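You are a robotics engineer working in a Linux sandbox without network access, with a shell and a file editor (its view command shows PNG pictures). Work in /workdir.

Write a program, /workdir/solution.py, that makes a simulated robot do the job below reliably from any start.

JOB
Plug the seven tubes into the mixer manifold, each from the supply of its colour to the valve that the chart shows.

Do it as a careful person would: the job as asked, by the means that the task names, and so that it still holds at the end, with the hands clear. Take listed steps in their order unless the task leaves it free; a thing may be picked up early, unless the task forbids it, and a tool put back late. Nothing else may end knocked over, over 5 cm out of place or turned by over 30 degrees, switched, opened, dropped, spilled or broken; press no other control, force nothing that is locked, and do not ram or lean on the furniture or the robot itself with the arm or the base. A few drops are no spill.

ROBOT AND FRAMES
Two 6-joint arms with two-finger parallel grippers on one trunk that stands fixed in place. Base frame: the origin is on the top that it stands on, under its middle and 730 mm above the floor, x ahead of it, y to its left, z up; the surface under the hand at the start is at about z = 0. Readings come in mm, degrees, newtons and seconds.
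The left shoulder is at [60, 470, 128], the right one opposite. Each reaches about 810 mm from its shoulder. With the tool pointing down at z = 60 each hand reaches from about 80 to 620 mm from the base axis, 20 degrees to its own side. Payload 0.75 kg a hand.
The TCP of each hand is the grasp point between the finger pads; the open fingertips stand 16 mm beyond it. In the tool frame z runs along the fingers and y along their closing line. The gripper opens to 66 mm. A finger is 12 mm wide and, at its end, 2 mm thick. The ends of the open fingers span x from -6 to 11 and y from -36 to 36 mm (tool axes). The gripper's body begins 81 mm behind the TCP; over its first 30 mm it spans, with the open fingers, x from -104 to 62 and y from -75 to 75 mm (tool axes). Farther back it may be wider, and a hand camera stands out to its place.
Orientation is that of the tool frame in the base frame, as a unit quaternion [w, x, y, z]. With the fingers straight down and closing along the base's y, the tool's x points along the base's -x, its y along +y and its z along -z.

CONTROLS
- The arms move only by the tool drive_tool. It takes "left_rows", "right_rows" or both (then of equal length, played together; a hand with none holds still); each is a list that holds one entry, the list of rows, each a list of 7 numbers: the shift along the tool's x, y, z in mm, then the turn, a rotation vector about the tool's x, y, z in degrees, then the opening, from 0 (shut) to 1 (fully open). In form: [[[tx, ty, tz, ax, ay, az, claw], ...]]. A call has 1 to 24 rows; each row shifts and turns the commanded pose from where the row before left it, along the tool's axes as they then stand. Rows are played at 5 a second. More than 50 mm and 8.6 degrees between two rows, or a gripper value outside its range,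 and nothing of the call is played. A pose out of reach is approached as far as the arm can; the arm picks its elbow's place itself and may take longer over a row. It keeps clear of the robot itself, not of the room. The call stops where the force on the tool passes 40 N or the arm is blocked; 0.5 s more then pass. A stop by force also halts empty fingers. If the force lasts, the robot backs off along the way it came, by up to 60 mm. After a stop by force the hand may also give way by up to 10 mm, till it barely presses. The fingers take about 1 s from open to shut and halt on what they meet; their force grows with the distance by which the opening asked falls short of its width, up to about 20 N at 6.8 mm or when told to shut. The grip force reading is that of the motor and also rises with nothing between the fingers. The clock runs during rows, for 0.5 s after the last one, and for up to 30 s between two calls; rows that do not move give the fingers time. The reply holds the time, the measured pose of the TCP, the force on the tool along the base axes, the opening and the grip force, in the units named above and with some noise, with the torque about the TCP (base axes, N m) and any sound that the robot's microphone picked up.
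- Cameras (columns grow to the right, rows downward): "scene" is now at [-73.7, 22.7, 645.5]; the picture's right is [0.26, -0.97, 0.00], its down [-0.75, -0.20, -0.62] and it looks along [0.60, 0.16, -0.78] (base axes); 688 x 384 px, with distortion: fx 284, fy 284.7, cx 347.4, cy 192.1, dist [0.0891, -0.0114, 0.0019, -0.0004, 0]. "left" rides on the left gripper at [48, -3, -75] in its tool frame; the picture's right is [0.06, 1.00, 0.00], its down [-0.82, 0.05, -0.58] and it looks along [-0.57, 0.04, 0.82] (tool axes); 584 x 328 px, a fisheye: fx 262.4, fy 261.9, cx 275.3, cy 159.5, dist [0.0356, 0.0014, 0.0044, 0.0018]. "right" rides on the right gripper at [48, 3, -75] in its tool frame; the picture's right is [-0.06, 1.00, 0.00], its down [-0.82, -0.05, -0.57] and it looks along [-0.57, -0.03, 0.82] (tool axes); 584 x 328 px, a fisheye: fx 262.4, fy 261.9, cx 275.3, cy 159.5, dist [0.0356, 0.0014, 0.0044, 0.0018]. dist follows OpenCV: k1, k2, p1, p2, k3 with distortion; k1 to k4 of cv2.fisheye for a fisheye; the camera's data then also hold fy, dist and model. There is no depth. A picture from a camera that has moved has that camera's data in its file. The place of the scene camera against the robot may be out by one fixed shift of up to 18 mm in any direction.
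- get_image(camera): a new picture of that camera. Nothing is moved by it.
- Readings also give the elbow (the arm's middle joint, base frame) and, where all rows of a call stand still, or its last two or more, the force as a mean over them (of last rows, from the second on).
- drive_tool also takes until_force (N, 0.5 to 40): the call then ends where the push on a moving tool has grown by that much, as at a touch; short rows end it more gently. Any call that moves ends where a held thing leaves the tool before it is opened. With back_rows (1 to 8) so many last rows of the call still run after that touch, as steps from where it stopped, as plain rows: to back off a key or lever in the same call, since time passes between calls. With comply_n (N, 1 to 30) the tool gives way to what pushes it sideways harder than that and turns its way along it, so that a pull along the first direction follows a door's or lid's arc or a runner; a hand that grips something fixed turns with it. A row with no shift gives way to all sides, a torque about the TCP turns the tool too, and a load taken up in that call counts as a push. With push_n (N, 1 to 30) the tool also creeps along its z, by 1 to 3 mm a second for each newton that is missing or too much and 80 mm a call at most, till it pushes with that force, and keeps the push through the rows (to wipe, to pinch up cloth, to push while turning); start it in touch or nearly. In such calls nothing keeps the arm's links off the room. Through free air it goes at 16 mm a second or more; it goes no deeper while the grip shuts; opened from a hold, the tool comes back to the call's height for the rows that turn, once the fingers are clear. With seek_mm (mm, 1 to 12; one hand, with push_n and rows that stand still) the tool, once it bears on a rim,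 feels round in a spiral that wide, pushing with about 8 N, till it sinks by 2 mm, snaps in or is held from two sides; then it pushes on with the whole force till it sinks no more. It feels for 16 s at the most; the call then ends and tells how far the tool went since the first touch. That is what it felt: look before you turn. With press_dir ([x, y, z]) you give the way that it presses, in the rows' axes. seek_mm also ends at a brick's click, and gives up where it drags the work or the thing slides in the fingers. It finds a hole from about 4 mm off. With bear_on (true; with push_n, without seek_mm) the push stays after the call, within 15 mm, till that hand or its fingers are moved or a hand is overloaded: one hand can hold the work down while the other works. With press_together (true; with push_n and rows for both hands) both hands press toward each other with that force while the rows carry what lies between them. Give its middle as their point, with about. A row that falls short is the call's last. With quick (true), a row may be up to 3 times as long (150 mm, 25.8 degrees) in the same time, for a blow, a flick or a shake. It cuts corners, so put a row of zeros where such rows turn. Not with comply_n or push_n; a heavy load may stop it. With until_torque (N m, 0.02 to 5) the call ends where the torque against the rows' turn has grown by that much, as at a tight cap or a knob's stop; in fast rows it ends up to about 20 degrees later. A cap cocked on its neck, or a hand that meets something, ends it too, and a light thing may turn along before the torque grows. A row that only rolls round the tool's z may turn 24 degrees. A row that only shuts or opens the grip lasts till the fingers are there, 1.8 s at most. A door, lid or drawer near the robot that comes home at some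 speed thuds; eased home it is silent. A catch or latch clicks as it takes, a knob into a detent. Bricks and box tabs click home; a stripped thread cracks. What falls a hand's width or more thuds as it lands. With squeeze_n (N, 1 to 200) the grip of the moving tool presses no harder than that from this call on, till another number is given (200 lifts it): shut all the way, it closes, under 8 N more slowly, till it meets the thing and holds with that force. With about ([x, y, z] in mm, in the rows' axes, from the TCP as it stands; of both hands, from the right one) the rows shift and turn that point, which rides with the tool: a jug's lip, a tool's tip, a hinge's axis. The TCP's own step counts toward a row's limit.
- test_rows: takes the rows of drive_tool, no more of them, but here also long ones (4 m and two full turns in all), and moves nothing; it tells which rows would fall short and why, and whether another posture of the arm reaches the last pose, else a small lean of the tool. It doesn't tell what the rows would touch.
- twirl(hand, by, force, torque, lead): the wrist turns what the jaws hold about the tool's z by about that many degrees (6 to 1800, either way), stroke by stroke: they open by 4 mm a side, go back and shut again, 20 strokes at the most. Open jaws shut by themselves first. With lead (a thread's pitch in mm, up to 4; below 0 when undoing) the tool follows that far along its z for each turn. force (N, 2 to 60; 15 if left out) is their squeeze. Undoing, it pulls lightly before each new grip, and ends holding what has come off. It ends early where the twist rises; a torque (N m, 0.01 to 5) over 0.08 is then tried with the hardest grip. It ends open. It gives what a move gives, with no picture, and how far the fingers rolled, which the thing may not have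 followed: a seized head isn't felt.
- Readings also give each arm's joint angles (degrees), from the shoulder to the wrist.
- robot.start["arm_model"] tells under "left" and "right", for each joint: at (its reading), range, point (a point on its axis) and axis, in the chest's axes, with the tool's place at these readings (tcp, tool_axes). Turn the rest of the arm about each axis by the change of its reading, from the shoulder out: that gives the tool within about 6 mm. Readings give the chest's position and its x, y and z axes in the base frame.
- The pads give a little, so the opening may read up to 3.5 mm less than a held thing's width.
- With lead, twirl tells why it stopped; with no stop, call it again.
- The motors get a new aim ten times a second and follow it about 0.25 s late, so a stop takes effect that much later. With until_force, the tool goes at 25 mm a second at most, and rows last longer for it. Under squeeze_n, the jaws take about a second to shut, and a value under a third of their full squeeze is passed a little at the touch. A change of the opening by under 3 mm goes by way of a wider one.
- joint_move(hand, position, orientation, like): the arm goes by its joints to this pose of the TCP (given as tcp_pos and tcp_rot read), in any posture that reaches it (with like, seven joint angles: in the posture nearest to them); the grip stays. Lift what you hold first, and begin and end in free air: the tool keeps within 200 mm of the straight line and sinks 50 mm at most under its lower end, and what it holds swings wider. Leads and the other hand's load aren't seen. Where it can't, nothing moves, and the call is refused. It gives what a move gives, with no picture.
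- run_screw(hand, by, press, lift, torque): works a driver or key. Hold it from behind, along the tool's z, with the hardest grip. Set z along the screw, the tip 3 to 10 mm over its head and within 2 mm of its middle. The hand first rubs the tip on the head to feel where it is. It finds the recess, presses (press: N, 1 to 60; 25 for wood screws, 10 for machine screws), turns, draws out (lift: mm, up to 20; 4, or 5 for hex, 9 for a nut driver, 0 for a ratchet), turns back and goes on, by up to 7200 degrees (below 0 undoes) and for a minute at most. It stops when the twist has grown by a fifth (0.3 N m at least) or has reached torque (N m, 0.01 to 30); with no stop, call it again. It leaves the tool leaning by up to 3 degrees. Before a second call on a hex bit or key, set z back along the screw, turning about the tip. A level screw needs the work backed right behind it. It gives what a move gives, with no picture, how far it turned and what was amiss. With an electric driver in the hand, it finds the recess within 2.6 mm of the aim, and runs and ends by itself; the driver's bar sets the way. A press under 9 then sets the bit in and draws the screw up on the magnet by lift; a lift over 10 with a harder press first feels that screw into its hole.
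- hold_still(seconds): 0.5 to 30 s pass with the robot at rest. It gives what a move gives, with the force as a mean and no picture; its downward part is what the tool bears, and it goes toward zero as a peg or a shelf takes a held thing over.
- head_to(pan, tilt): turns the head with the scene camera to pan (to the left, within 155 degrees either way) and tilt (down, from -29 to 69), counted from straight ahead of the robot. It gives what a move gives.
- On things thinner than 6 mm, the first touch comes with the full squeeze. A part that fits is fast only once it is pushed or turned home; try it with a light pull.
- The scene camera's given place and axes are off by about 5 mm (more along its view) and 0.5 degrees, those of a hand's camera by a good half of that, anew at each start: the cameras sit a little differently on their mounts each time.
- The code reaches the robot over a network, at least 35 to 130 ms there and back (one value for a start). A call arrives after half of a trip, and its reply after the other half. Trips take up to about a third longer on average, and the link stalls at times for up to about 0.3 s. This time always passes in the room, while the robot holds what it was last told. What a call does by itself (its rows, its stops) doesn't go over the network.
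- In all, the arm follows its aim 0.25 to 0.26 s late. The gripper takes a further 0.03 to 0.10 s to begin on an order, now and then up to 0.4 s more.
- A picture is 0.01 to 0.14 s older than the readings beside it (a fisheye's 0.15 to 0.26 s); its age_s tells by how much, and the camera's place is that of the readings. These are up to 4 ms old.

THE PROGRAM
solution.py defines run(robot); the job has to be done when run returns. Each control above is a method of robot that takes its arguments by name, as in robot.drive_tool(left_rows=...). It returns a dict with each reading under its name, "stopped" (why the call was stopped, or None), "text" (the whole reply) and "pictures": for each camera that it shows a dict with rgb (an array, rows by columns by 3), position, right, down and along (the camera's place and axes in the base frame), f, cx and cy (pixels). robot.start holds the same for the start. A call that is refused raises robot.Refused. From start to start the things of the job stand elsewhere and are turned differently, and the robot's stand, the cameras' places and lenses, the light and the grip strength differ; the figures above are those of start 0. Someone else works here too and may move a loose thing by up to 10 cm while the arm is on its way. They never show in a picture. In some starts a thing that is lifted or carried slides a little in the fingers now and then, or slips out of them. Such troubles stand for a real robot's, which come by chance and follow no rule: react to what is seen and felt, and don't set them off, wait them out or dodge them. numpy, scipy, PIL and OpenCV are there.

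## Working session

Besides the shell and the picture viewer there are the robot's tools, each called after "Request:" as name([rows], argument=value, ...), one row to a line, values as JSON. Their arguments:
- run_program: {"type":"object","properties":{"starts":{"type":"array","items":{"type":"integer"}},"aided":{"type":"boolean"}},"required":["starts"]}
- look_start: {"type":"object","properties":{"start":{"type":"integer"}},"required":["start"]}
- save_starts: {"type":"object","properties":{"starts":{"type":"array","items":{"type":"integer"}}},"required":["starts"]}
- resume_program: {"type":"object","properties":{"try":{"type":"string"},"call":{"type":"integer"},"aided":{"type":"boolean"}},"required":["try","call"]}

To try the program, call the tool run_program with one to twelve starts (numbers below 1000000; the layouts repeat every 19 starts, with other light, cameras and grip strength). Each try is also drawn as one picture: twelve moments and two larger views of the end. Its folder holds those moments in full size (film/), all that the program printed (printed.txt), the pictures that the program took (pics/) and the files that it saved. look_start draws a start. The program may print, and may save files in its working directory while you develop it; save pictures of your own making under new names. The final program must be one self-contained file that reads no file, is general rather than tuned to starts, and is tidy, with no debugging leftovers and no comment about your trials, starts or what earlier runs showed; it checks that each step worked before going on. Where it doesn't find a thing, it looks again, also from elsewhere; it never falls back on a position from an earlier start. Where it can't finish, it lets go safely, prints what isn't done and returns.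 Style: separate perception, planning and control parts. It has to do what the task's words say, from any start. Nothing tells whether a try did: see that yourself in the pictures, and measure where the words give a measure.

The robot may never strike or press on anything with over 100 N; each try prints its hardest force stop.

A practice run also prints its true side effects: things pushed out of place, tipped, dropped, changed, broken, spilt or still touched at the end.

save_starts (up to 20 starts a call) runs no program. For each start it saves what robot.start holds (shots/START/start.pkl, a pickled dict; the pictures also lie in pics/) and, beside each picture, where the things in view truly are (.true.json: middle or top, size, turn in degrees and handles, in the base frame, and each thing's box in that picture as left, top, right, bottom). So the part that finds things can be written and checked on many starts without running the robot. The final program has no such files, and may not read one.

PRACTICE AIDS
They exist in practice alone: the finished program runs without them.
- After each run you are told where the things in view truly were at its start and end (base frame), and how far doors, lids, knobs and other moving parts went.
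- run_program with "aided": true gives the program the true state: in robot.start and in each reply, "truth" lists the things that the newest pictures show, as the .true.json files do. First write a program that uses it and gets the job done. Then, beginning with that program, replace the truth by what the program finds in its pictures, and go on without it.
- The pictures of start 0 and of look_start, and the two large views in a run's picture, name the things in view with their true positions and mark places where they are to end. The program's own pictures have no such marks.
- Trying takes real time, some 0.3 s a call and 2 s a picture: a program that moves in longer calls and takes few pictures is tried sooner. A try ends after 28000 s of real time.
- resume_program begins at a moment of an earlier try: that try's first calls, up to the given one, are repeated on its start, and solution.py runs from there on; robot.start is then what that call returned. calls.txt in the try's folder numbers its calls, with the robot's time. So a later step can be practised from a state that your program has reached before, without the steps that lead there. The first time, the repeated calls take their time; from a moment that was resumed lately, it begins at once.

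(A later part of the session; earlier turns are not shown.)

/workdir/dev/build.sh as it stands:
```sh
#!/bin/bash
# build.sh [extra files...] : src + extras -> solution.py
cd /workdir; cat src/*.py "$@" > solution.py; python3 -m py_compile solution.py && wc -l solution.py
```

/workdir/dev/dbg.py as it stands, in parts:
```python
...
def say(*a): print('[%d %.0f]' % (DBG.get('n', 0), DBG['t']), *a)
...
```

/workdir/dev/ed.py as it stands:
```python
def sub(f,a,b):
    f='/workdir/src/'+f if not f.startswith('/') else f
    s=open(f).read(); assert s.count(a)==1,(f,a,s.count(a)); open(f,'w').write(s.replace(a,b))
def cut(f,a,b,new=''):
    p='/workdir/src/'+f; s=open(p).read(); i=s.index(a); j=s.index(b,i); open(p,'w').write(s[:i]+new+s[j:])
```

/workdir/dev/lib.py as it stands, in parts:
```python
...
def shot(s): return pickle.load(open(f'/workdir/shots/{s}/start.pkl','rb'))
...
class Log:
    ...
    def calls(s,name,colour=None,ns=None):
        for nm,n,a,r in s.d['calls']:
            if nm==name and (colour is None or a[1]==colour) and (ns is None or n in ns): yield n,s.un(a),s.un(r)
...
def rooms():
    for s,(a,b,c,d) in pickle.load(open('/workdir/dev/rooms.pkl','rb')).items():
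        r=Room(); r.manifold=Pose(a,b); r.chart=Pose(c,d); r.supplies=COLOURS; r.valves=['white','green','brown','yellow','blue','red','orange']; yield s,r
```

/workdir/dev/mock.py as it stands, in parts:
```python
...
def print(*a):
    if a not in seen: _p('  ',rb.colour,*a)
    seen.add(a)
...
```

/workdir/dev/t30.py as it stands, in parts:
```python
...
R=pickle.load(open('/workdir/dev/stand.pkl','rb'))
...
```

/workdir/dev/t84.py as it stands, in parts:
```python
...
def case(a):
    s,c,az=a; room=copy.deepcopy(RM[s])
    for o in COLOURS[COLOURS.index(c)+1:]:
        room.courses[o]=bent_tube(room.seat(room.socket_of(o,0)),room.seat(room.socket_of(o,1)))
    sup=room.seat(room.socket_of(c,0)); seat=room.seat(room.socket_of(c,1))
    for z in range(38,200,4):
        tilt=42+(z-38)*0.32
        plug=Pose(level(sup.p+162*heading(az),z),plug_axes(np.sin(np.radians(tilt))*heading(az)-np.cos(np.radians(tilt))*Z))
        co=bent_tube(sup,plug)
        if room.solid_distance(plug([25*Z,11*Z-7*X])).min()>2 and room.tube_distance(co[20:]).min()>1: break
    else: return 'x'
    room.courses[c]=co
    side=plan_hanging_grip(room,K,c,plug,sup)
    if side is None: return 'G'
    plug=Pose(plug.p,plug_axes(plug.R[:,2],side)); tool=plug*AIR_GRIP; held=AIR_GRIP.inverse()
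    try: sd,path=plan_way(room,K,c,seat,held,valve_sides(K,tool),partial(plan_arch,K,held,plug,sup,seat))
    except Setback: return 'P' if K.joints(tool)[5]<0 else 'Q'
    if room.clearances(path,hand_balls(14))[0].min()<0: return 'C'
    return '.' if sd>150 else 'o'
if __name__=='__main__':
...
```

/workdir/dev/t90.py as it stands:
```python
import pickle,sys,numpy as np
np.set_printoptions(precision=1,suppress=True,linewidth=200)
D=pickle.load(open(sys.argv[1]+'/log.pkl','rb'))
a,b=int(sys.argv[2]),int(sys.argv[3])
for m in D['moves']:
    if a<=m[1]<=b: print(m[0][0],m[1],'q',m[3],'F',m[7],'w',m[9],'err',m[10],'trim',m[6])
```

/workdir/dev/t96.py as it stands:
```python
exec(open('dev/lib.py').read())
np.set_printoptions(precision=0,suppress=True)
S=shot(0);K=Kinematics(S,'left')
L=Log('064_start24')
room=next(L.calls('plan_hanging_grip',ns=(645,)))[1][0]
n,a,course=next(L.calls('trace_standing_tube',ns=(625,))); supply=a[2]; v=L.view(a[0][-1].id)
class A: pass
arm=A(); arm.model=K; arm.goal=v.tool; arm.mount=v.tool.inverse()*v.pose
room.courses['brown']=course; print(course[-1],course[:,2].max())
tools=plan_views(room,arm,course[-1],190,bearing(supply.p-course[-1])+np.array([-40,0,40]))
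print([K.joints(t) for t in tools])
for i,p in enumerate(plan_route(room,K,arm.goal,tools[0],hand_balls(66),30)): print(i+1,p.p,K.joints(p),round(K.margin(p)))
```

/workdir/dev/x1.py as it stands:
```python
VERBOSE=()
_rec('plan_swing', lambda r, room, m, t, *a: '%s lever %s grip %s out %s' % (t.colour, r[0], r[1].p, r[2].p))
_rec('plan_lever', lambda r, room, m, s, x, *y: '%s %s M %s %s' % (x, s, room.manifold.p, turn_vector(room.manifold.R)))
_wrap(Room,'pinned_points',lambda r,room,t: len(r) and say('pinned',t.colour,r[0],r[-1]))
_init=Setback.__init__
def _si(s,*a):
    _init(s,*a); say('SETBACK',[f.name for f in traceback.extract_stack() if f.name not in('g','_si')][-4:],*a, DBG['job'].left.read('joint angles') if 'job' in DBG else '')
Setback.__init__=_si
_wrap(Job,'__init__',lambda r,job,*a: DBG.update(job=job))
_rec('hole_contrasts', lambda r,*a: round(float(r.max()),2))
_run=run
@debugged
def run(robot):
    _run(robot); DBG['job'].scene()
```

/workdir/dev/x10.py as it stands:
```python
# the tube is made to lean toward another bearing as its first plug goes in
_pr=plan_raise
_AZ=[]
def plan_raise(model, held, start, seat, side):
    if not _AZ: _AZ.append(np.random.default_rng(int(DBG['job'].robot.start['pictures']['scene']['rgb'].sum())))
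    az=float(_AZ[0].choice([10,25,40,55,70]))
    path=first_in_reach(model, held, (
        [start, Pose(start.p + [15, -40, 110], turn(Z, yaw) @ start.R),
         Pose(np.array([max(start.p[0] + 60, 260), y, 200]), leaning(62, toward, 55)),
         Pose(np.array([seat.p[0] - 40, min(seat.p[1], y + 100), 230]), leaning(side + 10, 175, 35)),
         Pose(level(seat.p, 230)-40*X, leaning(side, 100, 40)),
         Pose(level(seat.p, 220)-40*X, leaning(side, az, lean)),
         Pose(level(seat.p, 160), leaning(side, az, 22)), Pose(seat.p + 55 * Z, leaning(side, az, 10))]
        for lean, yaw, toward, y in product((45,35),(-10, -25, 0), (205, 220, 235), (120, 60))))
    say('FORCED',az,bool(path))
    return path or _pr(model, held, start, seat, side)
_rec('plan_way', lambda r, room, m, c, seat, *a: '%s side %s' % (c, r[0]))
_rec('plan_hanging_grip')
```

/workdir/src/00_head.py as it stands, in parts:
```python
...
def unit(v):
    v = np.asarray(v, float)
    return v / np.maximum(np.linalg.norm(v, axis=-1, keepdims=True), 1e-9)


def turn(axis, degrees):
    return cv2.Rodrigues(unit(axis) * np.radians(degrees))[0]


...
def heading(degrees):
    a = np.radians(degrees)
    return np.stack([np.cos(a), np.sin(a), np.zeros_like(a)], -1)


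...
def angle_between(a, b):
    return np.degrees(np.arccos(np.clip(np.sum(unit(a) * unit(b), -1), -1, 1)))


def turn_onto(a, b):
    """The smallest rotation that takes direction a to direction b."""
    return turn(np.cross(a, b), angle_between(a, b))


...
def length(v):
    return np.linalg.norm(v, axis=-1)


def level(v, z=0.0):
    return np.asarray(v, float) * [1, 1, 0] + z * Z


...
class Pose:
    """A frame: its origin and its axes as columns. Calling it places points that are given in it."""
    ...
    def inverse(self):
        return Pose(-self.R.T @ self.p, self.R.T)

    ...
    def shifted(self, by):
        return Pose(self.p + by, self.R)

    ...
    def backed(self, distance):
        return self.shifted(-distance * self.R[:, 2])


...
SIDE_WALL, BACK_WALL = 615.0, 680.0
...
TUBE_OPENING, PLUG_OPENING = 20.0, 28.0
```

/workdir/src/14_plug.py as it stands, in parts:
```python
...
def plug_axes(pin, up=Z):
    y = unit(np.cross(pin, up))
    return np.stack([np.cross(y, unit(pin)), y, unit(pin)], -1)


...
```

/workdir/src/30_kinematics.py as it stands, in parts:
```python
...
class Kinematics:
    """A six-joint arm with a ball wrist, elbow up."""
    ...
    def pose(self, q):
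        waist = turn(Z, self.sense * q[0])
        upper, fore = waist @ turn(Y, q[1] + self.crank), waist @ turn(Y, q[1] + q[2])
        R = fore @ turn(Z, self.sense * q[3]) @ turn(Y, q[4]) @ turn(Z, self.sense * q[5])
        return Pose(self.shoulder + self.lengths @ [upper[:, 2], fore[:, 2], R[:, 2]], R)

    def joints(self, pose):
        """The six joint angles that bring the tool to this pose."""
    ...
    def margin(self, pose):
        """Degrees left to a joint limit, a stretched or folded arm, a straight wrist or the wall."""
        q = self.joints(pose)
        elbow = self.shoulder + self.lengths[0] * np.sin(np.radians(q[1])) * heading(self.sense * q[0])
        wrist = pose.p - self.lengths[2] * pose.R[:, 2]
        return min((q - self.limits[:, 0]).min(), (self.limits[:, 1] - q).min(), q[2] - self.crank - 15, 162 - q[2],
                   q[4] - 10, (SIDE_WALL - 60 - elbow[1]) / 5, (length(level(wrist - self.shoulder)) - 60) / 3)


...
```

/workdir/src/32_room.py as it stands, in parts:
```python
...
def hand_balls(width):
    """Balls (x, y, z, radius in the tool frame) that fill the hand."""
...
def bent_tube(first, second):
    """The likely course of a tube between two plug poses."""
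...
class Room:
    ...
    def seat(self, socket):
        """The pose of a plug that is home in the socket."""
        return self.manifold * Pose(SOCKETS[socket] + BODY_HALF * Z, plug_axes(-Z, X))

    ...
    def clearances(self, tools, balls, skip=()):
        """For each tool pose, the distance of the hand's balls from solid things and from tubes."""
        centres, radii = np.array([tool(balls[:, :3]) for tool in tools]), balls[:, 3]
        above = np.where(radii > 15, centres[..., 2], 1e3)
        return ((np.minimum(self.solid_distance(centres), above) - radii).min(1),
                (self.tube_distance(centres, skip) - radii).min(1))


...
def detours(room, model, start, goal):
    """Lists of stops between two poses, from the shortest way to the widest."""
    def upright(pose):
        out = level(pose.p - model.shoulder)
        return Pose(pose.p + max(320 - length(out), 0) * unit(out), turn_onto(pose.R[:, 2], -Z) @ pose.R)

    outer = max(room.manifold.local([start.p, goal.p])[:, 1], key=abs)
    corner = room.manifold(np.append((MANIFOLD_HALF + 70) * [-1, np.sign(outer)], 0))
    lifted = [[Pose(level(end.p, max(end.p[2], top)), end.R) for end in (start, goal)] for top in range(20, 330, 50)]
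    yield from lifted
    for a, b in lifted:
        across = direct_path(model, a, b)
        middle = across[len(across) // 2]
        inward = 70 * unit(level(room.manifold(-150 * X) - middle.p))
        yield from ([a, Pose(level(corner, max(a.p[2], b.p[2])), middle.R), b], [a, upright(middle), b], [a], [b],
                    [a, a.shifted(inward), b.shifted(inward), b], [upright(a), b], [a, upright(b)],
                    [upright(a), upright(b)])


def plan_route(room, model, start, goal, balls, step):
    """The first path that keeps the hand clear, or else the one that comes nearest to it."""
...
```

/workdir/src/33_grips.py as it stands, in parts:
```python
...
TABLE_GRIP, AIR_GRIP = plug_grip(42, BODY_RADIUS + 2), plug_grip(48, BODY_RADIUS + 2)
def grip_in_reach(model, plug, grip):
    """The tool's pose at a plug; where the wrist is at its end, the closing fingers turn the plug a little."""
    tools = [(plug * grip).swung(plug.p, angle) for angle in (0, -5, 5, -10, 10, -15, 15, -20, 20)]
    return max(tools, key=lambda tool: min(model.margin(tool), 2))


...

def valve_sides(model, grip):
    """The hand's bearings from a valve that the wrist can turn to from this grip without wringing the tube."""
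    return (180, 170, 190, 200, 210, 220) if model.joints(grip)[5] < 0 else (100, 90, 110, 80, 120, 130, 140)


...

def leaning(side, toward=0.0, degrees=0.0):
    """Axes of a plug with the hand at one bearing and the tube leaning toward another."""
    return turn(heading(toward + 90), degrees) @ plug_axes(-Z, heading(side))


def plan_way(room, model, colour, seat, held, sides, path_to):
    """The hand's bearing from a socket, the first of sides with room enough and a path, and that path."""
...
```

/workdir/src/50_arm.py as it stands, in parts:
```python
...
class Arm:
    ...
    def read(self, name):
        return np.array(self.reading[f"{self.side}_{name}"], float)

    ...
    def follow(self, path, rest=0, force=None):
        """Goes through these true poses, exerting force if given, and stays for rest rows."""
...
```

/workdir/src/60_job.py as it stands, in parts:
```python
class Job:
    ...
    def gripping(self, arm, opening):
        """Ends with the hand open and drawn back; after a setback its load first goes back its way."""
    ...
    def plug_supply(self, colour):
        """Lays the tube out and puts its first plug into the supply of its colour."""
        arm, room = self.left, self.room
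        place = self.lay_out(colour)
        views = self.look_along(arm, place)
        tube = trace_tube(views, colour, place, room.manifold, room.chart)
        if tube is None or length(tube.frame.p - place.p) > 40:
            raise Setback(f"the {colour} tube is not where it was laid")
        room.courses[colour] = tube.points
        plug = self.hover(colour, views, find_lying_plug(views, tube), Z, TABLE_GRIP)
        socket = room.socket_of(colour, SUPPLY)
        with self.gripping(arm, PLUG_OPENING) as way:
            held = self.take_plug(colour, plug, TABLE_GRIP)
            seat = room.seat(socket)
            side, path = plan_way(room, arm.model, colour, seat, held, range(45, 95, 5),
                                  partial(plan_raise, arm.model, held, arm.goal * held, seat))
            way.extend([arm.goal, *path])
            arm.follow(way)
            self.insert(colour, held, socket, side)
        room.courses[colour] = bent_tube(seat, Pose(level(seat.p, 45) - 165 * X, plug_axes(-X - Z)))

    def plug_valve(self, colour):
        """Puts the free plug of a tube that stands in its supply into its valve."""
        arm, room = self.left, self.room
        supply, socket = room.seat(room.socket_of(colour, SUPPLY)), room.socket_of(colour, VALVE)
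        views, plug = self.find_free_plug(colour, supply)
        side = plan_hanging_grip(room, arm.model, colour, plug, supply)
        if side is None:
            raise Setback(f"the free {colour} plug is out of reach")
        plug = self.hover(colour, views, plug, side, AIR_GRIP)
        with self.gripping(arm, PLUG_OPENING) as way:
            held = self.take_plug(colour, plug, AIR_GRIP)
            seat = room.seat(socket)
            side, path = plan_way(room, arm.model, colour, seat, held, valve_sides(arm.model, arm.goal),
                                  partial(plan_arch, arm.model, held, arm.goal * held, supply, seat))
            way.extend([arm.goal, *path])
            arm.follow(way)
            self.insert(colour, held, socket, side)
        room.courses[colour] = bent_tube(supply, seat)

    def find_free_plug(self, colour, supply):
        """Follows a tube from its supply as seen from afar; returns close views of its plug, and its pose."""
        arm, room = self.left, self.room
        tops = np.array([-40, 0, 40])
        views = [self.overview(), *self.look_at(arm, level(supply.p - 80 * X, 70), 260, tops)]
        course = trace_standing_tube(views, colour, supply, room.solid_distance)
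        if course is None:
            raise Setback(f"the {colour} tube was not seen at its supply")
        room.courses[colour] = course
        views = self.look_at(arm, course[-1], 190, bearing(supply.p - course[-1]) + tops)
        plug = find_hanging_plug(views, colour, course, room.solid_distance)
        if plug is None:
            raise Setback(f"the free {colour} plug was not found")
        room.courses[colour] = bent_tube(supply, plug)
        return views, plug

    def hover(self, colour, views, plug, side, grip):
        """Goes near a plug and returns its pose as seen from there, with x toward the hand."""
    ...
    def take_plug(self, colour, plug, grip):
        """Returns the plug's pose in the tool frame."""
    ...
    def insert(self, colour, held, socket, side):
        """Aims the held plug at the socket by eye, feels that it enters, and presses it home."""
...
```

```bash
cd /workdir; awk -F'[[ ]' '$2>=745' runs/055_start5/printed.txt | grep -v track_man | cut -c1-170 | head -24; python3 dev/t90.py runs/055_start5 755 772 | cut -c1-100; cp -r src keep/src_064; python3 - <<'EOF'
exec(open('dev/ed.py').read())
sub('30_kinematics.py','''        wrist = pose.p - self.lengths[2] * pose.R[:, 2]
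        return min(''','''        elbow_gap = SIDE_WALL - elbow[1] - max(60, 88 * np.cos(np.radians(q[0])))
        wrist = pose.p - self.lengths[2] * pose.R[:, 2]
        return min(''')
sub('30_kinematics.py','(SIDE_WALL - 60 - elbow[1]) / 5','elbow_gap / 5')
EOF
python3 dev/t96.py | awk 'NR<3||NR%4==0'
```

```text
Setback: the blue plug slipped out of the fingers.
Setback: the brown plug slipped out of the fingers.
Setback: the brown plug slipped out of the fingers.
[751 1186] find_hanging_plug az 132 dist 167 z 33 off [-2.2  6.2  1.2] [168, 169] err [10.5 -2.2  0.5] tilt 38/41
[754 1191] fit_plug [168, 169, 170] brown [211.4 410.   32.6] pin [-3.7  5.1 -7.7] score 0.79 err [10.3 -2.4  0.3] tilt 39/41
[754 1191] fit_plug [168, 169, 170] brown [211.5 410.   32.7] pin [-3.7  5.2 -7.7] score 0.79 err [10.4 -2.4  0.4] tilt 40/41
[754 1191] fit_plug [168, 169, 170] brown [211.4 410.   32.5] pin [-3.7  5.3 -7.6] score 0.79 err [10.3 -2.4  0.2] tilt 40/41
[758 1197] find_held_plug [171] brown [-1.1  0.2 11.9] slant 50.6 score 0.57 err [ 9.1 -1.3 -0.8] tilt 38/38
[759 1203] heard: pop
[764 1212] SETBACK ['plug_valve', 'insert', 'look', 'sight_manifold'] the manifold is not where it was [ 85.6  -7.2   0.  137.7 -62.7  65.3 -59.7]
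Setback: the manifold is not where it was.
[770 1232] heard: thud
[784 1257] SETBACK ['connect', 'attempt', 'plug_valve', 'find_free_plug'] the brown tube was not seen at its supply [  51.6   -7.4    0.    95.8  -14.    99.6 -136. ]
Setback: the brown tube was not seen at its supply.
[791 1273] SETBACK ['connect', 'attempt', 'plug_valve', 'find_free_plug'] the brown tube was not seen at its supply [ 93.4  -9.5   0.  116.6 -23.3 105.1 -53. ]
Setback: the brown tube was not seen at its supply.
[797 1286] SETBACK ['connect', 'attempt', 'plug_valve', 'find_free_plug'] the brown tube was not seen at its supply [ 78.5 -11.3   0.  117.7 -20.9 107.6 -72.4]
Setback: the brown tube was not seen at its supply.
[803 1301] SETBACK ['connect', 'attempt', 'plug_valve', 'find_free_plug'] the brown tube was not seen at its supply [ 86.  -10.1   0.  113.7 -11.4 106.8 -63.6]
Setback: the brown tube was not seen at its supply.
[810 1316] hole_contrasts 0.58
[810 1316] hole_contrasts 0.56
[810 1316] hole_contrasts 0.76
[818 1329] plan_carry brown grip [225.1 504.7  66.5] z [-1.8  1.8 -9.7] release [ 78.9 114.6  23.1] over 120
l 755 q [  5.2  19.1 124.4  10.4  95.1  54.7] F [1.  0.1 1.4] w 27.7 err [ 0.6 -0.9 -1.3] trim [ 0.3
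l 756 q [  5.5  18.2 126.6  10.6  93.3  54.5] F [ 3.3 -0.2 -2.5] w 27.7 err [-0.1 -0.3  1.2] trim [-
l 757 q [  5.5  18.1 126.7  10.6  93.2  54.5] F [ 2.3 -0.4  0.2] w 13.8 err [-0.2 -0.4  1.4] trim [-
l 761 q [ 85.5  -7.2 137.6 -62.4  65.3 -59.7] F [-2.5 -0.7  7.3] w 13.8 err [-0.2  0.9  7.7] trim [-
l 762 q [ 85.6  -7.1 137.7 -62.6  65.4 -59.7] F [-1.8 -1.5  6.4] w 13.8 err [-0.2  1.2  7.3] trim [-
l 767 q [  5.7  17.6 126.2  10.4  95.   54.5] F [ 0.6 -0.2  0.8] w 13.8 err [-0.2 -0.2 -0.2] trim [-
l 768 q [  5.7  17.6 126.3  10.5  94.8  54.6] F [ 0.9 -0.6  0.4] w 28.1 err [-0.6 -0.5 -0.7] trim [-
l 769 q [  4.1  18.6 116.4   9.2 103.8  55.2] F [-3.8 -0.3  0.5] w 28.1 err [-1.7  0.2 -0.4] trim [-
l 770 q [ -3.8 -24.   94.4  -1.  112.2  -6.1] F [ 0.  -1.3 -1.6] w 27.8 err [-4.5  1.8 -1.1] trim [0
[182. 356.  45.] 114.31934817947075
[array([  0., -58., 152.,  30.,  75., 107.]), array([-15., -26., 138.,  35.,  89.,  96.])]Traceback (most recent call last):
  File "/workdir/dev/t96.py", line 12, in <module>
    for i,p in enumerate(plan_route(room,K,arm.goal,tools[0],hand_balls(66),30)): print(i+1,p.p,K.joints(p),round(K.margin(p)))
                         ~~~~~~~~~~^^^^^^^^^^^^^^^^^^^^^^^^^^^^^^^^^^^^^^^^^^^^
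  File "/workdir/src/32_room.py", line 170, in plan_route
    raise Setback("the arm has no free way")
Setback: the arm has no free way
```

```bash
cd /workdir; python3 - <<'EOF'
exec(open('dev/ed.py').read())
sub('32_room.py','''    outer = max(room.manifold.local''','''    def stretched(pose):
        return pose.shifted(110 * heading(model.sense * model.joints(pose)[0]))

    outer = max(room.manifold.local''')
sub('32_room.py','''                    [upright(a), upright(b)])''','''                    [upright(a), upright(b)], [stretched(a), b], [a, stretched(b)], [stretched(a), stretched(b)])''')
cut('33_grips.py','def valve_sides(','def leaning(','''def wrist_turns_to_front(model, grip):
    """Whether the hand can come round to the manifold's front from this grip without wringing the tube."""
    return model.joints(grip)[5] < 0


def plan_hanging_grip(room, model, colour, plug, supply):
    """The side from which the hand can best take a hanging plug; None if there is none."""
    pin, options = plug.R[:, 2], []
    for roll in range(-90, 91, 15):
        side = turn(pin, roll) @ (unit(level(plug.p - supply.p)) + Z)
        axes = plug_axes(pin, side)
        grip = grip_in_reach(model, Pose(plug.p, axes), AIR_GRIP)
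        tools = [grip.backed(back) for back in (0, 30, 70)]
        solid, loose = np.min(room.clearances(tools, hand_balls(PLUG_OPENING), [colour]), axis=1)
        margin = min(map(model.margin, tools))
        twist = angle_between(turn_onto(pin, -Z) @ axes[:, 0], -X)
        if solid > -3 and loose > -14 and margin > 2:
            room_left = min(solid, 10) + 3 * min(solid, 1) + 2 * min(loose, 8) + min(margin, 10)
            cost = 0.06 * twist + 0.08 * abs(roll) + angle_between(grip.R[:, 1], axes @ AIR_GRIP.R[:, 1])
            options.append((wrist_turns_to_front(model, grip), room_left - cost, side))
    return max(options, key=lambda option: option[:2])[2] if options else None


''')
cut('60_job.py','''            seat = room.seat(socket)
            side, path = plan_way(room, arm.model, colour, seat, held, valve_sides''','    def find_free_plug(','''            if wrist_turns_to_front(arm.model, arm.goal):
                end = room.seat(socket)
                self.insert(colour, held, socket, bend_to(end, (180, 170, 190, 200, 210, 220)))
            else:
                bend_to(Pose(level(supply.p, 15) + 150 * heading(205), supply.R), range(130, 70, -10))
                end = arm.goal * held
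        room.courses[colour] = bent_tube(supply, end)

''')
sub('60_job.py','''        plug = self.hover(colour, views, plug, side, AIR_GRIP)
''','''        plug = self.hover(colour, views, plug, side, AIR_GRIP)

        def bend_to(seat, sides):
            hand_side, path = plan_way(room, arm.model, colour, seat, held, sides,
                                       partial(plan_arch, arm.model, held, arm.goal * held, supply, seat))
            way.extend([arm.goal, *path])
            arm.follow(way)
            return hand_side

''')
sub('60_job.py','''        """Puts the free plug of a tube that stands in its supply into its valve."""''','''        """Puts the free plug of a tube that stands in its supply into its valve.

        A plug that hangs too far to the left for that is only led to the front, to be taken anew there.
        """''')
EOF
python3 dev/t96.py | awk 'NR<3||NR%6==0'
cat > dev/t99.py <<'EOF'
exec(open('dev/lib.py').read())
from multiprocessing import Pool
np.set_printoptions(precision=0,suppress=True)
OLD={}
for f in sorted(glob.glob('/workdir/keep/src_057/*.py')): exec(compile(open(f).read(),f,'exec'),OLD)
S=shot(0);K=Kinematics(S,'left');KO=OLD['Kinematics'](S,'left'); RM=dict(rooms())
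def one(d):
    L=Log(d[5:]); out=[]; M=[m for m in L.d['moves'] if m[0]=='left']; room=RM[int(d.split('start')[1])%19]; n=0
    for a,b in zip(M,M[1:]):
        A,B=K.pose(a[4]),K.pose(b[4])
        if K.margin(B)<0<=KO.margin(B): out.append(('pose',b[1],b[4],round(K.margin(B),1)))
        if b[6].any() or length(A.p-B.p)<60 or min(a[4][1],b[4][1])>-10: continue
        n+=1
        try: o=OLD['plan_route'](room,KO,A,B,hand_balls(b[9]),30)
        except Exception: continue
        try: p=plan_route(room,K,A,B,hand_balls(b[9]),30)
        except Setback: out.append(('NOWAY',b[1],a[4],b[4])); continue
        if len(p)!=len(o): out.append(('changed',b[1],len(o),len(p)))
    for n_,a,r in L.calls('plan_hanging_grip'):
        o=OLD['plan_hanging_grip'](a[0],KO,*a[2:]); p=plan_hanging_grip(a[0],K,*a[2:])
        if o is None or p is None or not np.allclose(o,p):
            f=lambda s: None if s is None else K.joints(grip_in_reach(K,Pose(a[3].p,plug_axes(a[3].R[:,2],s)),AIR_GRIP))
            out.append(('grip',n_,a[2],f(o),f(p)))
    return d,n,out
with Pool(os.cpu_count()) as P:
    for d,n,out in P.map(one,[d for d in sorted(glob.glob('runs/054*')+glob.glob('runs/06[34]*')) if os.path.exists(d+'/log.pkl')]):
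        print(d[5:],n)
        for o in out: print('    ',*o)
EOF
time python3 dev/t99.py
```

```text
[182. 356.  45.] 114.31934817947075
[array([  0., -58., 152.,  30.,  75., 107.]), array([-15., -26., 138.,  35.,  89.,  96.])]
4 [297. 258. 242.] [  47.   -6.   94.   -9.   95. -111.] 13
10 [299. 277. 227.] [ 40.  -9. 100.  -2.  91. -78.] 10
16 [299. 296. 212.] [ 33. -12. 106.   4.  85. -45.] 7
22 [298. 315. 197.] [ 25. -16. 113.  11.  80. -12.] 6
28 [296. 333. 182.] [ 18. -20. 121.  18.  75.  21.] 6
34 [292. 350. 167.] [ 10. -24. 128.  24.  69.  54.] 7
40 [287. 367. 152.] [  3. -28. 136.  31.  64.  87.] 10
46 [176. 373. 147.] [  0. -58. 152.  30.  75. 107.] 6
054_start0 31
054_start1 42
054_start11 117
054_start17 41
054_start2 77
054_start5 129
     changed 774 35 40
054_start7 47
054_start9 74
063_start21 25
063_start25 24
063_start28 28
063_start33 34
063_start57000 21
063_start7608 36
064_start18 28
064_start24 30
     grip 645 brown None [ 67.  20. 126. -16.  95. -60.]
064_start25 23
     grip 647 brown [  30.   -4.  134.  -29.   49. -145.] [  37.    2.  132.  -39.   58. -122.]
064_start28 27
064_start4 41
     grip 701 brown [ -1.  29. 101.   2. 101.  55.] [ -6.  -8. 136.  10.  51. 102.]
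     grip 857 brown [-18. -13. 155.  59.  47.  45.] [ 61.   5. 151. -65.  65. -34.]
064_start57000 24
real	0m16.728s
user	0m31.233s
sys	0m1.044s
```

```bash
cd /workdir; grep -n "def plug_valve" -A36 src/60_job.py; cat > dev/x11.py <<'EOF'
# each free plug is first led far to the left and let go
_DONE=set(); _PH=[False]
_phg,_pw,_wf=plan_hanging_grip,plan_way,wrist_turns_to_front
def plan_hanging_grip(room, model, colour, plug, supply):
    global wrist_turns_to_front
    _PH[0]=False
    if colour not in _DONE:
        _DONE.add(colour)
        wrist_turns_to_front=lambda m,g: not _wf(m,g)
        try: side=_phg(room, model, colour, plug, supply)
        finally: wrist_turns_to_front=_wf
        _PH[0]=True
        return side
    return _phg(room, model, colour, plug, supply)
def plan_way(room, model, colour, seat, held, sides, path_to):
    if _PH[0] and sides[0]==130:
        _PH[0]=False; supply=path_to.args[3]; say('LED LEFT')
        seat=Pose(level(supply.p,15)+150*heading(78),supply.R)
        return _pw(room, model, colour, seat, held, (60,70,80,90), partial(plan_arch,*path_to.args[:4],seat))
    return _pw(room, model, colour, seat, held, sides, path_to)
EOF
python3 - <<'EOF'
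exec(open('dev/ed.py').read())
sub('/workdir/dev/t84.py','''    plug=Pose(plug.p,plug_axes(plug.R[:,2],side)); tool=plug*AIR_GRIP; held=AIR_GRIP.inverse()
    try: sd,path=plan_way(room,K,c,seat,held,valve_sides(K,tool),partial(plan_arch,K,held,plug,sup,seat))''','''    tool=grip_in_reach(K,Pose(plug.p,plug_axes(plug.R[:,2],side)),AIR_GRIP); held=AIR_GRIP.inverse(); plug=tool*held; sides=(180,170,190,200,210,220)
    if not wrist_turns_to_front(K,tool): seat,sides=Pose(level(sup.p,15)+150*heading(205),sup.R),range(130,70,-10)
    try: sd,path=plan_way(room,K,c,seat,held,sides,partial(plan_arch,K,held,plug,sup,seat))''')
sub('/workdir/dev/t84.py',"    return '.' if sd>150 else 'o'","""    if sd>150: return '.'
    l=room.clearances(path[3:]+[path[-1].backed(30)],hand_balls(28),[c])[1].min()
    return 'o' if l>0 else str(min(9,int(-l/4)))""")
EOF
time python3 dev/t84.py
```

```text
342:    def plug_valve(self, colour):
343-        """Puts the free plug of a tube that stands in its supply into its valve.
344-
345-        A plug that hangs too far to the left for that is only led to the front, to be taken anew there.
346-        """
347-        arm, room = self.left, self.room
348-        supply, socket = room.seat(room.socket_of(colour, SUPPLY)), room.socket_of(colour, VALVE)
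349-        views, plug = self.find_free_plug(colour, supply)
350-        side = plan_hanging_grip(room, arm.model, colour, plug, supply)
351-        if side is None:
352-            raise Setback(f"the free {colour} plug is out of reach")
353-        plug = self.hover(colour, views, plug, side, AIR_GRIP)
354-
355-        def bend_to(seat, sides):
356-            hand_side, path = plan_way(room, arm.model, colour, seat, held, sides,
357-                                       partial(plan_arch, arm.model, held, arm.goal * held, supply, seat))
358-            way.extend([arm.goal, *path])
359-            arm.follow(way)
360-            return hand_side
361-
362-        with self.gripping(arm, PLUG_OPENING) as way:
363-            held = self.take_plug(colour, plug, AIR_GRIP)
364-            if wrist_turns_to_front(arm.model, arm.goal):
365-                end = room.seat(socket)
366-                self.insert(colour, held, socket, bend_to(end, (180, 170, 190, 200, 210, 220)))
367-            else:
368-                bend_to(Pose(level(supply.p, 15) + 150 * heading(205), supply.R), range(130, 70, -10))
369-                end = arm.goal * held
370-        room.courses[colour] = bent_tube(supply, end)
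371-
372-    def find_free_plug(self, colour, supply):
373-        """Follows a tube from its supply as seen from afar; returns close views of its plug, and its pose."""
374-        arm, room = self.left, self.room
375-        tops = np.array([-40, 0, 40])
376-        views = [self.overview(), *self.look_at(arm, level(supply.p - 80 * X, 70), 260, tops)]
377-        course = trace_standing_tube(views, colour, supply, room.solid_distance)
378-        if course is None:
          0000000111111111122222222223
          3456789012345678901234567890
brown     PPP.........................  PPP1111111..................  PGP.....................GG..  PPP.........................  PPP.o...oo..................
white     PP........................G.  PP1111111...................  PP.......................G..  PPP.........................  PPP.........................
yellow    PP.........................G  P.oo1ooC....................  P........................GG.  PP..........................  PP..........................
green     P...o....o..................  PC..ooooo...................  P.......o...................  PCo....o....................  PP........o.................
orange    ............................  ....o.......................  ....o.......................  P..C........................  P...........................
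blue      ............................  1...o.......................  ....o.......................  Po.C........................  ............................
red       ............................  ....o............C..........  ....o.......................  P..C........................  ............................
real	1m13.996s
user	2m14.976s
sys	0m0.147s
```

```bash
cd /workdir; python3 - <<'EOF'
exec(open('dev/ed.py').read())
cut('60_job.py','''
        def bend_to(seat, sides):''','    def find_free_plug(','''        with self.gripping(arm, PLUG_OPENING) as way:
            held = self.take_plug(colour, plug, AIR_GRIP)
            if direct := wrist_turns_to_front(arm.model, arm.goal):
                seat, sides = room.seat(socket), (180, 170, 190, 200, 210, 220)
            else:
                seat, sides = Pose(level(supply.p, 15) + 150 * heading(205), supply.R), range(130, 70, -10)
            side, path = plan_way(room, arm.model, colour, seat, held, sides,
                                  partial(plan_arch, arm.model, held, arm.goal * held, supply, seat))
            way.extend([arm.goal, *path])
            arm.follow(way)
            if direct:
                self.insert(colour, held, socket, side)
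        room.courses[colour] = bent_tube(supply, seat)

''')
EOF
sed -n 342,370p src/60_job.py; bash dev/build.sh dev/dbg.py dev/x1.py dev/x10.py dev/x11.py
```

```text
    def plug_valve(self, colour):
        """Puts the free plug of a tube that stands in its supply into its valve.

        A plug that hangs too far to the left for that is only led to the front, to be taken anew there.
        """
        arm, room = self.left, self.room
        supply, socket = room.seat(room.socket_of(colour, SUPPLY)), room.socket_of(colour, VALVE)
        views, plug = self.find_free_plug(colour, supply)
        side = plan_hanging_grip(room, arm.model, colour, plug, supply)
        if side is None:
            raise Setback(f"the free {colour} plug is out of reach")
        plug = self.hover(colour, views, plug, side, AIR_GRIP)
        with self.gripping(arm, PLUG_OPENING) as way:
            held = self.take_plug(colour, plug, AIR_GRIP)
            if direct := wrist_turns_to_front(arm.model, arm.goal):
                seat, sides = room.seat(socket), (180, 170, 190, 200, 210, 220)
            else:
                seat, sides = Pose(level(supply.p, 15) + 150 * heading(205), supply.R), range(130, 70, -10)
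            side, path = plan_way(room, arm.model, colour, seat, held, sides,
                                  partial(plan_arch, arm.model, held, arm.goal * held, supply, seat))
            way.extend([arm.goal, *path])
            arm.follow(way)
            if direct:
                self.insert(colour, held, socket, side)
        room.courses[colour] = bent_tube(supply, seat)

    def find_free_plug(self, colour, supply):
        """Follows a tube from its supply as seen from afar; returns close views of its plug, and its pose."""
        arm, room = self.left, self.room
2090 solution.py
```

Request:
run_program(starts=[57000,24,25,28], aided=true)

```text
start 57000: the program ran to its end; ended at 1544 s after 866 calls; force stops 0; side effects: none; picture: runs/065_start57000/film.png
truly, at the start (base frame, mm): brown tube middle [448.0, 405.0, 5.0]; brown plug middle [327.0, 399.0, 7.0], turned 94.0 degrees; brown plug middle [570.0, 409.0, 7.0], turned 91.0 degrees; white tube middle [261.0, -110.0, 5.0]; white plug middle [140.0, -128.0, 7.0], turned 98.0 degrees; white plug middle [382.0, -93.0, 7.0], turned 98.0 degrees; yellow tube middle [481.0, 481.0, 5.0]; yellow plug middle [359.0, 475.0, 7.0], turned 93.0 degrees; yellow plug middle [603.0, 487.0, 7.0], turned 93.0 degrees; green tube middle [349.0, -2.0, 5.0]; green plug middle [227.0, 1.0, 7.0], turned 89.0 degrees; green plug middle [471.0, -5.0, 7.0], turned 89.0 degrees; orange tube middle [366.0, 370.0, 5.0]; orange plug middle [244.0, 368.0, 7.0], turned 91.0 degrees; orange plug middle [488.0, 373.0, 7.0], turned 91.0 degrees; blue tube middle [369.0, -52.0, 5.0]
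truly, at the end (base frame, mm): brown tube middle [404.0, 250.0, 104.0]; brown plug middle [366.0, 212.0, 41.0], turned 138.0 degrees; brown plug middle [436.0, 289.0, 40.0], turned -43.0 degrees; white tube middle [396.0, 269.0, 106.0]; white plug middle [437.0, 251.0, 40.0], turned -173.0 degrees; white plug middle [363.0, 288.0, 40.0], turned -114.0 degrees; yellow tube middle [406.0, 193.0, 106.0]; yellow plug middle [367.0, 174.0, 40.0], turned 112.0 degrees; yellow plug middle [438.0, 213.0, 40.0], turned -42.0 degrees; green tube middle [407.0, 214.0, 103.0]; green plug middle [439.0, 175.0, 40.0], turned 179.0 degrees; green plug middle [365.0, 249.0, 40.0], turned -92.0 degrees; orange tube middle [410.0, 95.0, 105.0]; orange plug middle [371.0, 60.0, 40.0], turned 93.0 degrees; orange plug middle [440.0, 137.0, 40.0], turned -38.0 degrees; blue tube middle [401.0, 116.0, 106.0]

start 24: the program ran to its end; ended at 1480 s after 836 calls; force stops 0; side effects: none; picture: runs/065_start24/film.png
truly, at the start (base frame, mm): brown tube middle [194.0, 357.0, 6.0]; brown plug middle [82.0, 309.0, 7.0], turned 115.0 degrees; brown plug middle [310.0, 397.0, 7.0], turned 109.0 degrees; white tube middle [284.0, -105.0, 5.0]; white plug middle [162.0, -110.0, 7.0], turned 92.0 degrees; white plug middle [406.0, -101.0, 7.0], turned 92.0 degrees; yellow tube middle [322.0, 554.0, 5.0]; yellow plug middle [201.0, 569.0, 7.0], turned 83.0 degrees; yellow plug middle [443.0, 539.0, 7.0], turned 83.0 degrees; green tube middle [238.0, 20.0, 5.0]; green plug middle [116.0, 35.0, 7.0], turned 83.0 degrees; green plug middle [359.0, 6.0, 7.0], turned 83.0 degrees; orange tube middle [206.0, 354.0, 9.0]; orange plug middle [84.0, 346.0, 8.0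], turned 95.0 degrees; orange plug middle [328.0, 357.0, 8.0], turned 90.0 degrees; blue tube middle [281.0, -41.0, 5.0]
truly, at the end (base frame, mm): brown tube middle [275.0, 249.0, 104.0]; brown plug middle [235.0, 220.0, 41.0], turned 47.0 degrees; brown plug middle [313.0, 288.0, 40.0], turned 2.0 degrees; white tube middle [269.0, 272.0, 105.0]; white plug middle [310.0, 251.0, 41.0], turned -179.0 degrees; white plug middle [241.0, 296.0, 41.0], turned -106.0 degrees; yellow tube middle [271.0, 197.0, 106.0]; yellow plug middle [231.0, 182.0, 41.0], turned 117.0 degrees; yellow plug middle [307.0, 213.0, 40.0], turned -43.0 degrees; green tube middle [263.0, 216.0, 97.0]; green plug middle [303.0, 175.0, 40.0], turned -44.0 degrees; green plug middle [238.0, 258.0, 40.0], turned 104.0 degrees; orange tube middle [263.0, 98.0, 105.0]; orange plug middle [222.0, 69.0, 41.0], turned 110.0 degrees; orange plug middle [300.0, 137.0, 40.0], turned -40.0 degrees; blue tube middle [258.0, 122.0, 106.0]

start 25: the program ran to its end; ended at 1759 s after 988 calls; force stops 0; side effects: none; picture: runs/065_start25/film.png
truly, at the start (base frame, mm): brown tube middle [385.0, 415.0, 5.0]; brown plug middle [263.0, 415.0, 7.0], turned 90.0 degrees; brown plug middle [507.0, 415.0, 7.0], turned 90.0 degrees; white tube middle [422.0, -111.0, 5.0]; white plug middle [301.0, -96.0, 7.0], turned 83.0 degrees; white plug middle [543.0, -127.0, 7.0], turned 83.0 degrees; yellow tube middle [307.0, 477.0, 5.0]; yellow plug middle [191.0, 438.0, 7.0], turned 108.0 degrees; yellow plug middle [423.0, 514.0, 7.0], turned 108.0 degrees; green tube middle [358.0, -5.0, 5.0]; green plug middle [236.0, -7.0, 7.0], turned 91.0 degrees; green plug middle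 [480.0, -3.0, 7.0], turned 91.0 degrees; orange tube middle [388.0, 354.0, 5.0]; orange plug middle [266.0, 348.0, 7.0], turned 92.0 degrees; orange plug middle [510.0, 359.0, 7.0], turned 92.0 degrees; blue tube middle [463.0, -74.0, 5.0]
truly, at the end (base frame, mm): brown tube middle [436.0, 259.0, 104.0]; brown plug middle [395.0, 226.0, 41.0], turned 79.0 degrees; brown plug middle [473.0, 295.0, 40.0], turned -26.0 degrees; white tube middle [431.0, 280.0, 106.0]; white plug middle [470.0, 257.0, 40.0], turned -158.0 degrees; white plug middle [401.0, 302.0, 40.0], turned -107.0 degrees; yellow tube middle [432.0, 205.0, 106.0]; yellow plug middle [391.0, 188.0, 40.0], turned 134.0 degrees; yellow plug middle [467.0, 219.0, 40.0], turned -28.0 degrees; green tube middle [435.0, 222.0, 103.0]; green plug middle [464.0, 182.0, 40.0], turned -164.0 degrees; green plug middle [398.0, 264.0, 40.0], turned -103.0 degrees; orange tube middle [422.0, 111.0, 105.0]; orange plug middle [382.0, 75.0, 41.0], turned 139.0 degrees; orange plug middle [460.0, 143.0, 40.0], turned -31.0 degrees; blue tube middle [417.0, 126.0, 105.0]

start 28: the program ran to its end; ended at 2724 s after 1499 calls; force stops 14, the hardest at 63 N; side effects: none; picture: runs/065_start28/film.png
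truly, at the start (base frame, mm): brown tube middle [268.0, 371.0, 5.0]; brown plug middle [147.0, 356.0, 7.0], turned 97.0 degrees; brown plug middle [389.0, 387.0, 7.0], turned 97.0 degrees; white tube middle [457.0, -84.0, 5.0]; white plug middle [335.0, -87.0, 7.0], turned 91.0 degrees; white plug middle [579.0, -81.0, 7.0], turned 91.0 degrees; yellow tube middle [333.0, 509.0, 5.0]; yellow plug middle [211.0, 511.0, 7.0], turned 89.0 degrees; yellow plug middle [455.0, 506.0, 7.0], turned 89.0 degrees; green tube middle [372.0, 9.0, 5.0]; green plug middle [250.0, 3.0, 7.0], turned 93.0 degrees; green plug middle [493.0, 15.0, 7.0], turned 93.0 degrees; orange tube middle [352.0, 402.0, 5.0]; orange plug middle [232.0, 421.0, 7.0], turned 81.0 degrees; orange plug middle [473.0, 384.0, 7.0], turned 81.0 degrees; blue tube middle [266.0, -49.0, 5.0]
truly, at the end (base frame, mm): brown tube middle [202.0, 86.0, 103.0]; brown plug middle [161.0, 59.0, 40.0], turned 108.0 degrees; brown plug middle [239.0, 127.0, 40.0], turned -32.0 degrees; white tube middle [177.0, 129.0, 98.0]; white plug middle [235.0, 90.0, 42.0], turned -117.0 degrees; white plug middle [127.0, 177.0, 43.0], turned 168.0 degrees; yellow tube middle [197.0, 36.0, 106.0]; yellow plug middle [157.0, 22.0, 41.0], turned 110.0 degrees; yellow plug middle [233.0, 52.0, 40.0], turned -31.0 degrees; green tube middle [200.0, 51.0, 102.0]; green plug middle [229.0, 14.0, 40.0], turned 149.0 degrees; green plug middle [164.0, 97.0, 40.0], turned -123.0 degrees; orange tube middle [187.0, -60.0, 106.0]; orange plug middle [147.0, -91.0, 40.0], turned 60.0 degrees; orange plug middle [225.0, -24.0, 41.0], turned 60.0 degrees; blue tube middle [182.0, -43.0, 106.0]
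```

```bash
cd /workdir; for d in runs/065*; do echo "== $d"; grep -E "LED LEFT|find_hanging_plug|plan_way|SETBACK|heard: [^s]|All seven|Not done" $d/printed.txt | awk '/LED/{printf "LED ";next} /\] find_hanging/{printf "%s az%s ",$1,$5;next} /\] plan_way/{printf "%s:%s | ",substr($4,1,2),$6;next} {gsub(/; the commanded pose is now the measured one/,""); gsub(/\x27/,""); gsub(/  +/," "); print substr($0,1,230)}'; done
```

```text
== runs/065_start24
re:45 | [100 az154 LED re:60 | [124 az137 re:180 | bl:45 | [212 az154 LED bl:60 | [235 az140 bl:180 | or:45 | [329 az148 LED or:60 | [351 az121 or:170 | gr:45 | [445 az155 LED gr:60 | [468 az115 gr:190 | ye:45 | [552 az147 LED ye:60 | [575 az121 ye:180 | wh:45 | [667 az141 LED wh:60 | [689 az129 wh:200 | br:45 | [777 az153 LED br:60 | [801 az128 br:180 | All seven tubes are plugged in as the chart shows.
== runs/065_start25
re:55 | [101 az188 LED re:90 | [124 221] SETBACK [attempt, plug_next_end, plug_valve, find_free_plug] the free red plug was not found [ 56.9 -9.1 0. 89.1 -8. 69.2 -136. ]
[141 az167 re:180 | bl:60 | [231 az144 LED bl:90 | [253 az135 [256 449] SETBACK [attempt, plug_next_end, plug_valve, hover] the blue plug has moved [ 52.7 30.7 0. 61.8 -18.4 107.1 -156.6]
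[273 az136 bl:180 | or:55 | [362 az132 [368 631] SETBACK [attempt, plug_next_end, plug_valve, take_plug] the fingers missed the orange plug [ 30.5 11.5 0. 108.1 13.7 58. 168.2]
[387 az129 or:180 | gr:60 | [480 az148 LED gr:70 | [501 az136 gr:180 | ye:60 | [594 az150 LED ye:70 | [617 az124 ye:180 | wh:65 | [712 az159 LED wh:60 | [734 az135 [741 1315] SETBACK [attempt, plug_next_end, plug_valve, take_plug] the fingers missed the white plug [ 40.7 3.1 0. 140.1 -76.2 37.4 -36.6]
[760 az187 [763 1352] SETBACK [attempt, plug_next_end, plug_valve, hover] the white plug has moved [ 58.1 -1.9 0. 110.6 -43.4 72.8 -67.3]
[776 1377] SETBACK [attempt, plug_next_end, plug_valve, find_free_plug] the white tube was not seen at its supply [ 28.8 -4. 0. 93.8 3.8 71.8 -150. ]
[793 az197 [799 1426] SETBACK [attempt, plug_next_end, plug_valve, take_plug] the fingers missed the white plug [ 4.7 23.6 0. 127.2 115.3 102.2 -153.2]
[818 az170 [818 1457] SETBACK [connect, attempt, plug_next_end, plug_valve] the free white plug is out of reach [ 32.6 -7.2 0. 88.2 5.1 79.9 -128.1]
[835 az137 wh:180 | br:60 | [930 az133 LED br:60 | [952 az117 br:180 | All seven tubes are plugged in as the chart shows.
== runs/065_start28
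re:45 | [102 az142 LED re:60 | [124 211] SETBACK [attempt, plug_next_end, plug_valve, find_free_plug] the free red plug was not found [ 56.5 5.6 0. 70.5 15.2 88.5 -166. ]
[141 az121 re:180 | bl:45 | [225 az134 LED bl:60 | [246 az129 bl:180 | or:45 | [330 az148 LED or:60 | [353 588] SETBACK [attempt, plug_next_end, plug_valve, find_free_plug] the free orange plug was not found [ 29.1 0.1 0. 80.2 34.9 104.5 148.1]
[369 az137 or:180 | gr:45 | [475 az140 LED gr:60 | [497 az102 gr:100 | [519 az101 gr:180 | ye:45 | [607 az135 LED ye:60 | [629 az119 ye:180 | wh:45 | [722 az122 LED wh:60 | [744 az111 [752 1287] SETBACK [approach, move, follow, play] the left arm fell short: stopped in row 3 (left hand): the force on the tool passed its limit at 56 N (the readings are from after the stop) [ 55.1 8.5 0. 143.2 -60.6 67. -74.1]
[771 az284 [777 1330] SETBACK [attempt, plug_next_end, plug_valve, take_plug] the fingers missed the white plug [ 26.8 0.9 0. 106.1 28.5 54.3 -35.3]
[796 az111 [804 1385] SETBACK [approach, move, follow, play] the left arm fell short: stopped in row 3 (left hand): the force on the tool passed its limit at 56 N (the readings are from after the stop) [ 54.4 8.3 0. 143.4 -60.4 66.4 -75.1]
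[824 az111 [832 1444] SETBACK [approach, move, follow, play] the left arm fell short: stopped in row 3 (left hand): the force on the tool passed its limit at 55 N (the readings are from after the stop) [ 53.4 7.9 0. 144.1 -61.7 65.2 -73.3]
[852 az111 [860 1501] SETBACK [approach, move, follow, play] the left arm fell short: stopped in row 3 (left hand): the force on the tool passed its limit at 50 N (the readings are from after the stop) [ 54. 8. 0. 143.7 -60.6 65.7 -75.5]
[880 az111 [888 1558] SETBACK [approach, move, follow, play] the left arm fell short: stopped in row 4 (left hand): the force on the tool passed its limit at 54 N (the readings are from after the stop) [ 54.6 8.3 0. 144.3 -61.7 66.1 -73.9]
[908 az113 [914 1612] SETBACK [approach, move, follow, play] the left arm fell short: out of reach [ 45.8 -9.2 0. 150.3 -56. 48.3 -111. ]
br:45 | [994 az141 LED br:60 | [1016 az121 br:180 | [1063 az114 [1071 1875] SETBACK [approach, move, follow, play] the left arm fell short: stopped in row 3 (left hand): the force on the tool passed its limit at 54 N (the readings are from after the stop) [ 56.5 9.3 0. 144. -59. 66.2 -68.9]
[1090 az302 [1093 1913] SETBACK [attempt, plug_next_end, plug_valve, hover] the white plug has moved [ 31.3 17.6 0. 71.6 21.1 71.3 -34.6]
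[1110 az114 [1118 1963] SETBACK [approach, move, follow, play] the left arm fell short: stopped in row 2 (left hand): the force on the tool passed its limit at 56 N (the readings are from after the stop) [ 56.2 9.4 0. 141.8 -56.1 68.1 -74.7]
[1138 az114 [1146 2016] SETBACK [approach, move, follow, play] the left arm fell short: stopped in row 3 (left hand): the force on the tool passed its limit at 51 N (the readings are from after the stop) [ 56.4 9.5 0. 142.5 -57.3 67.9 -72.3]
[1166 az114 [1174 2069] SETBACK [approach, move, follow, play] the left arm fell short: stopped in row 2 (left hand): the force on the tool passed its limit at 47 N (the readings are from after the stop) [ 56.7 9.6 0. 142.1 -56.5 67.8 -73.6]
[1194 az114 [1202 2121] SETBACK [approach, move, follow, play] the left arm fell short: stopped in row 3 (left hand): the force on the tool passed its limit at 59 N (the readings are from after the stop) [ 56.6 9.4 0. 143.6 -59.3 67.4 -70. ]
[1223 az114 [1231 2174] SETBACK [approach, move, follow, play] the left arm fell short: stopped in row 3 (left hand): the force on the tool passed its limit at 60 N (the readings are from after the stop) [ 57.1 10. 0. 143.8 -59.2 67.7 -69.1]
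[1246 2197] SETBACK [attempt, plug_next_end, plug_valve, find_free_plug] the white tube was not seen at its supply [ 68.9 -7.7 0. 102.3 -27.7 87.5 -71.6]
[1263 az114 [1271 2248] SETBACK [approach, move, follow, play] the left arm fell short: stopped in row 3 (left hand): the force on the tool passed its limit at 55 N (the readings are from after the stop) [ 57.2 10. 0. 143.1 -58.7 68.3 -70.5]
[1295 az114 [1303 2315] SETBACK [approach, move, follow, play] the left arm fell short: stopped in row 3 (left hand): the force on the tool passed its limit at 63 N (the readings are from after the stop) [ 57. 10. 0. 143.5 -58.9 67.9 -70.7]
[1322 az14 [1328 2361] SETBACK [attempt, plug_next_end, plug_valve, take_plug] the fingers missed the white plug [21.6 25.3 0. 80.1 15.8 88.6 61.7]
[1347 az114 wh:100 | [1368 az165 [1368 2434] SETBACK [connect, attempt, plug_next_end, plug_valve] the free white plug is out of reach [ 45. -10. 0. 79. -10.4 87.1 -130.3]
[1385 az197 [1389 2482] SETBACK [attempt, plug_next_end, plug_valve, hover] the white plug has moved [ 0.4 14.3 0. 124.1 106.9 114. -154.8]
[1407 az113 [1411 2535] SETBACK [attempt, plug_next_end, plug_valve, hover] the white plug has moved [ 62.6 -7.5 0. 159.2 -75.8 56.7 -35.4]
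[1429 az122 [1433 2586] SETBACK [attempt, plug_next_end, plug_valve, hover] the white plug has moved [ 57.4 -11.3 0. 135.7 -41.5 67.7 -86.4]
[1451 az113 [1457 2636] SETBACK [approach, move, follow, play] the left arm fell short: stopped in row 9 (left hand): the force on the tool passed its limit at 40 N (the readings are from after the stop) [-27.6 6.2 0. 152.5 83. 63.2 5. ]
[1462 2642] SETBACK [park, travel, follow, play] the left arm fell short: stopped in row 3 (left hand): the arm was blocked [-35.8 0.8 0. 149.4 65.9 70. 17.7]
[1479 az113 wh:100 | Not done: white valve.
== runs/065_start57000
re:50 | [99 az136 LED re:80 | [122 az116 re:180 | bl:50 | [225 az135 LED bl:90 | [247 az124 bl:180 | or:45 | [335 az142 LED or:70 | [357 az81 or:180 | gr:45 | [451 az118 LED gr:60 | [474 az114 gr:100 | [496 az119 gr:180 | ye:45 | [583 az139 LED ye:60 | [605 az121 ye:180 | wh:50 | [697 az144 LED wh:60 | [720 az129 wh:180 | br:45 | [809 az174 LED br:60 | [832 az138 br:180 | All seven tubes are plugged in as the chart shows.
```

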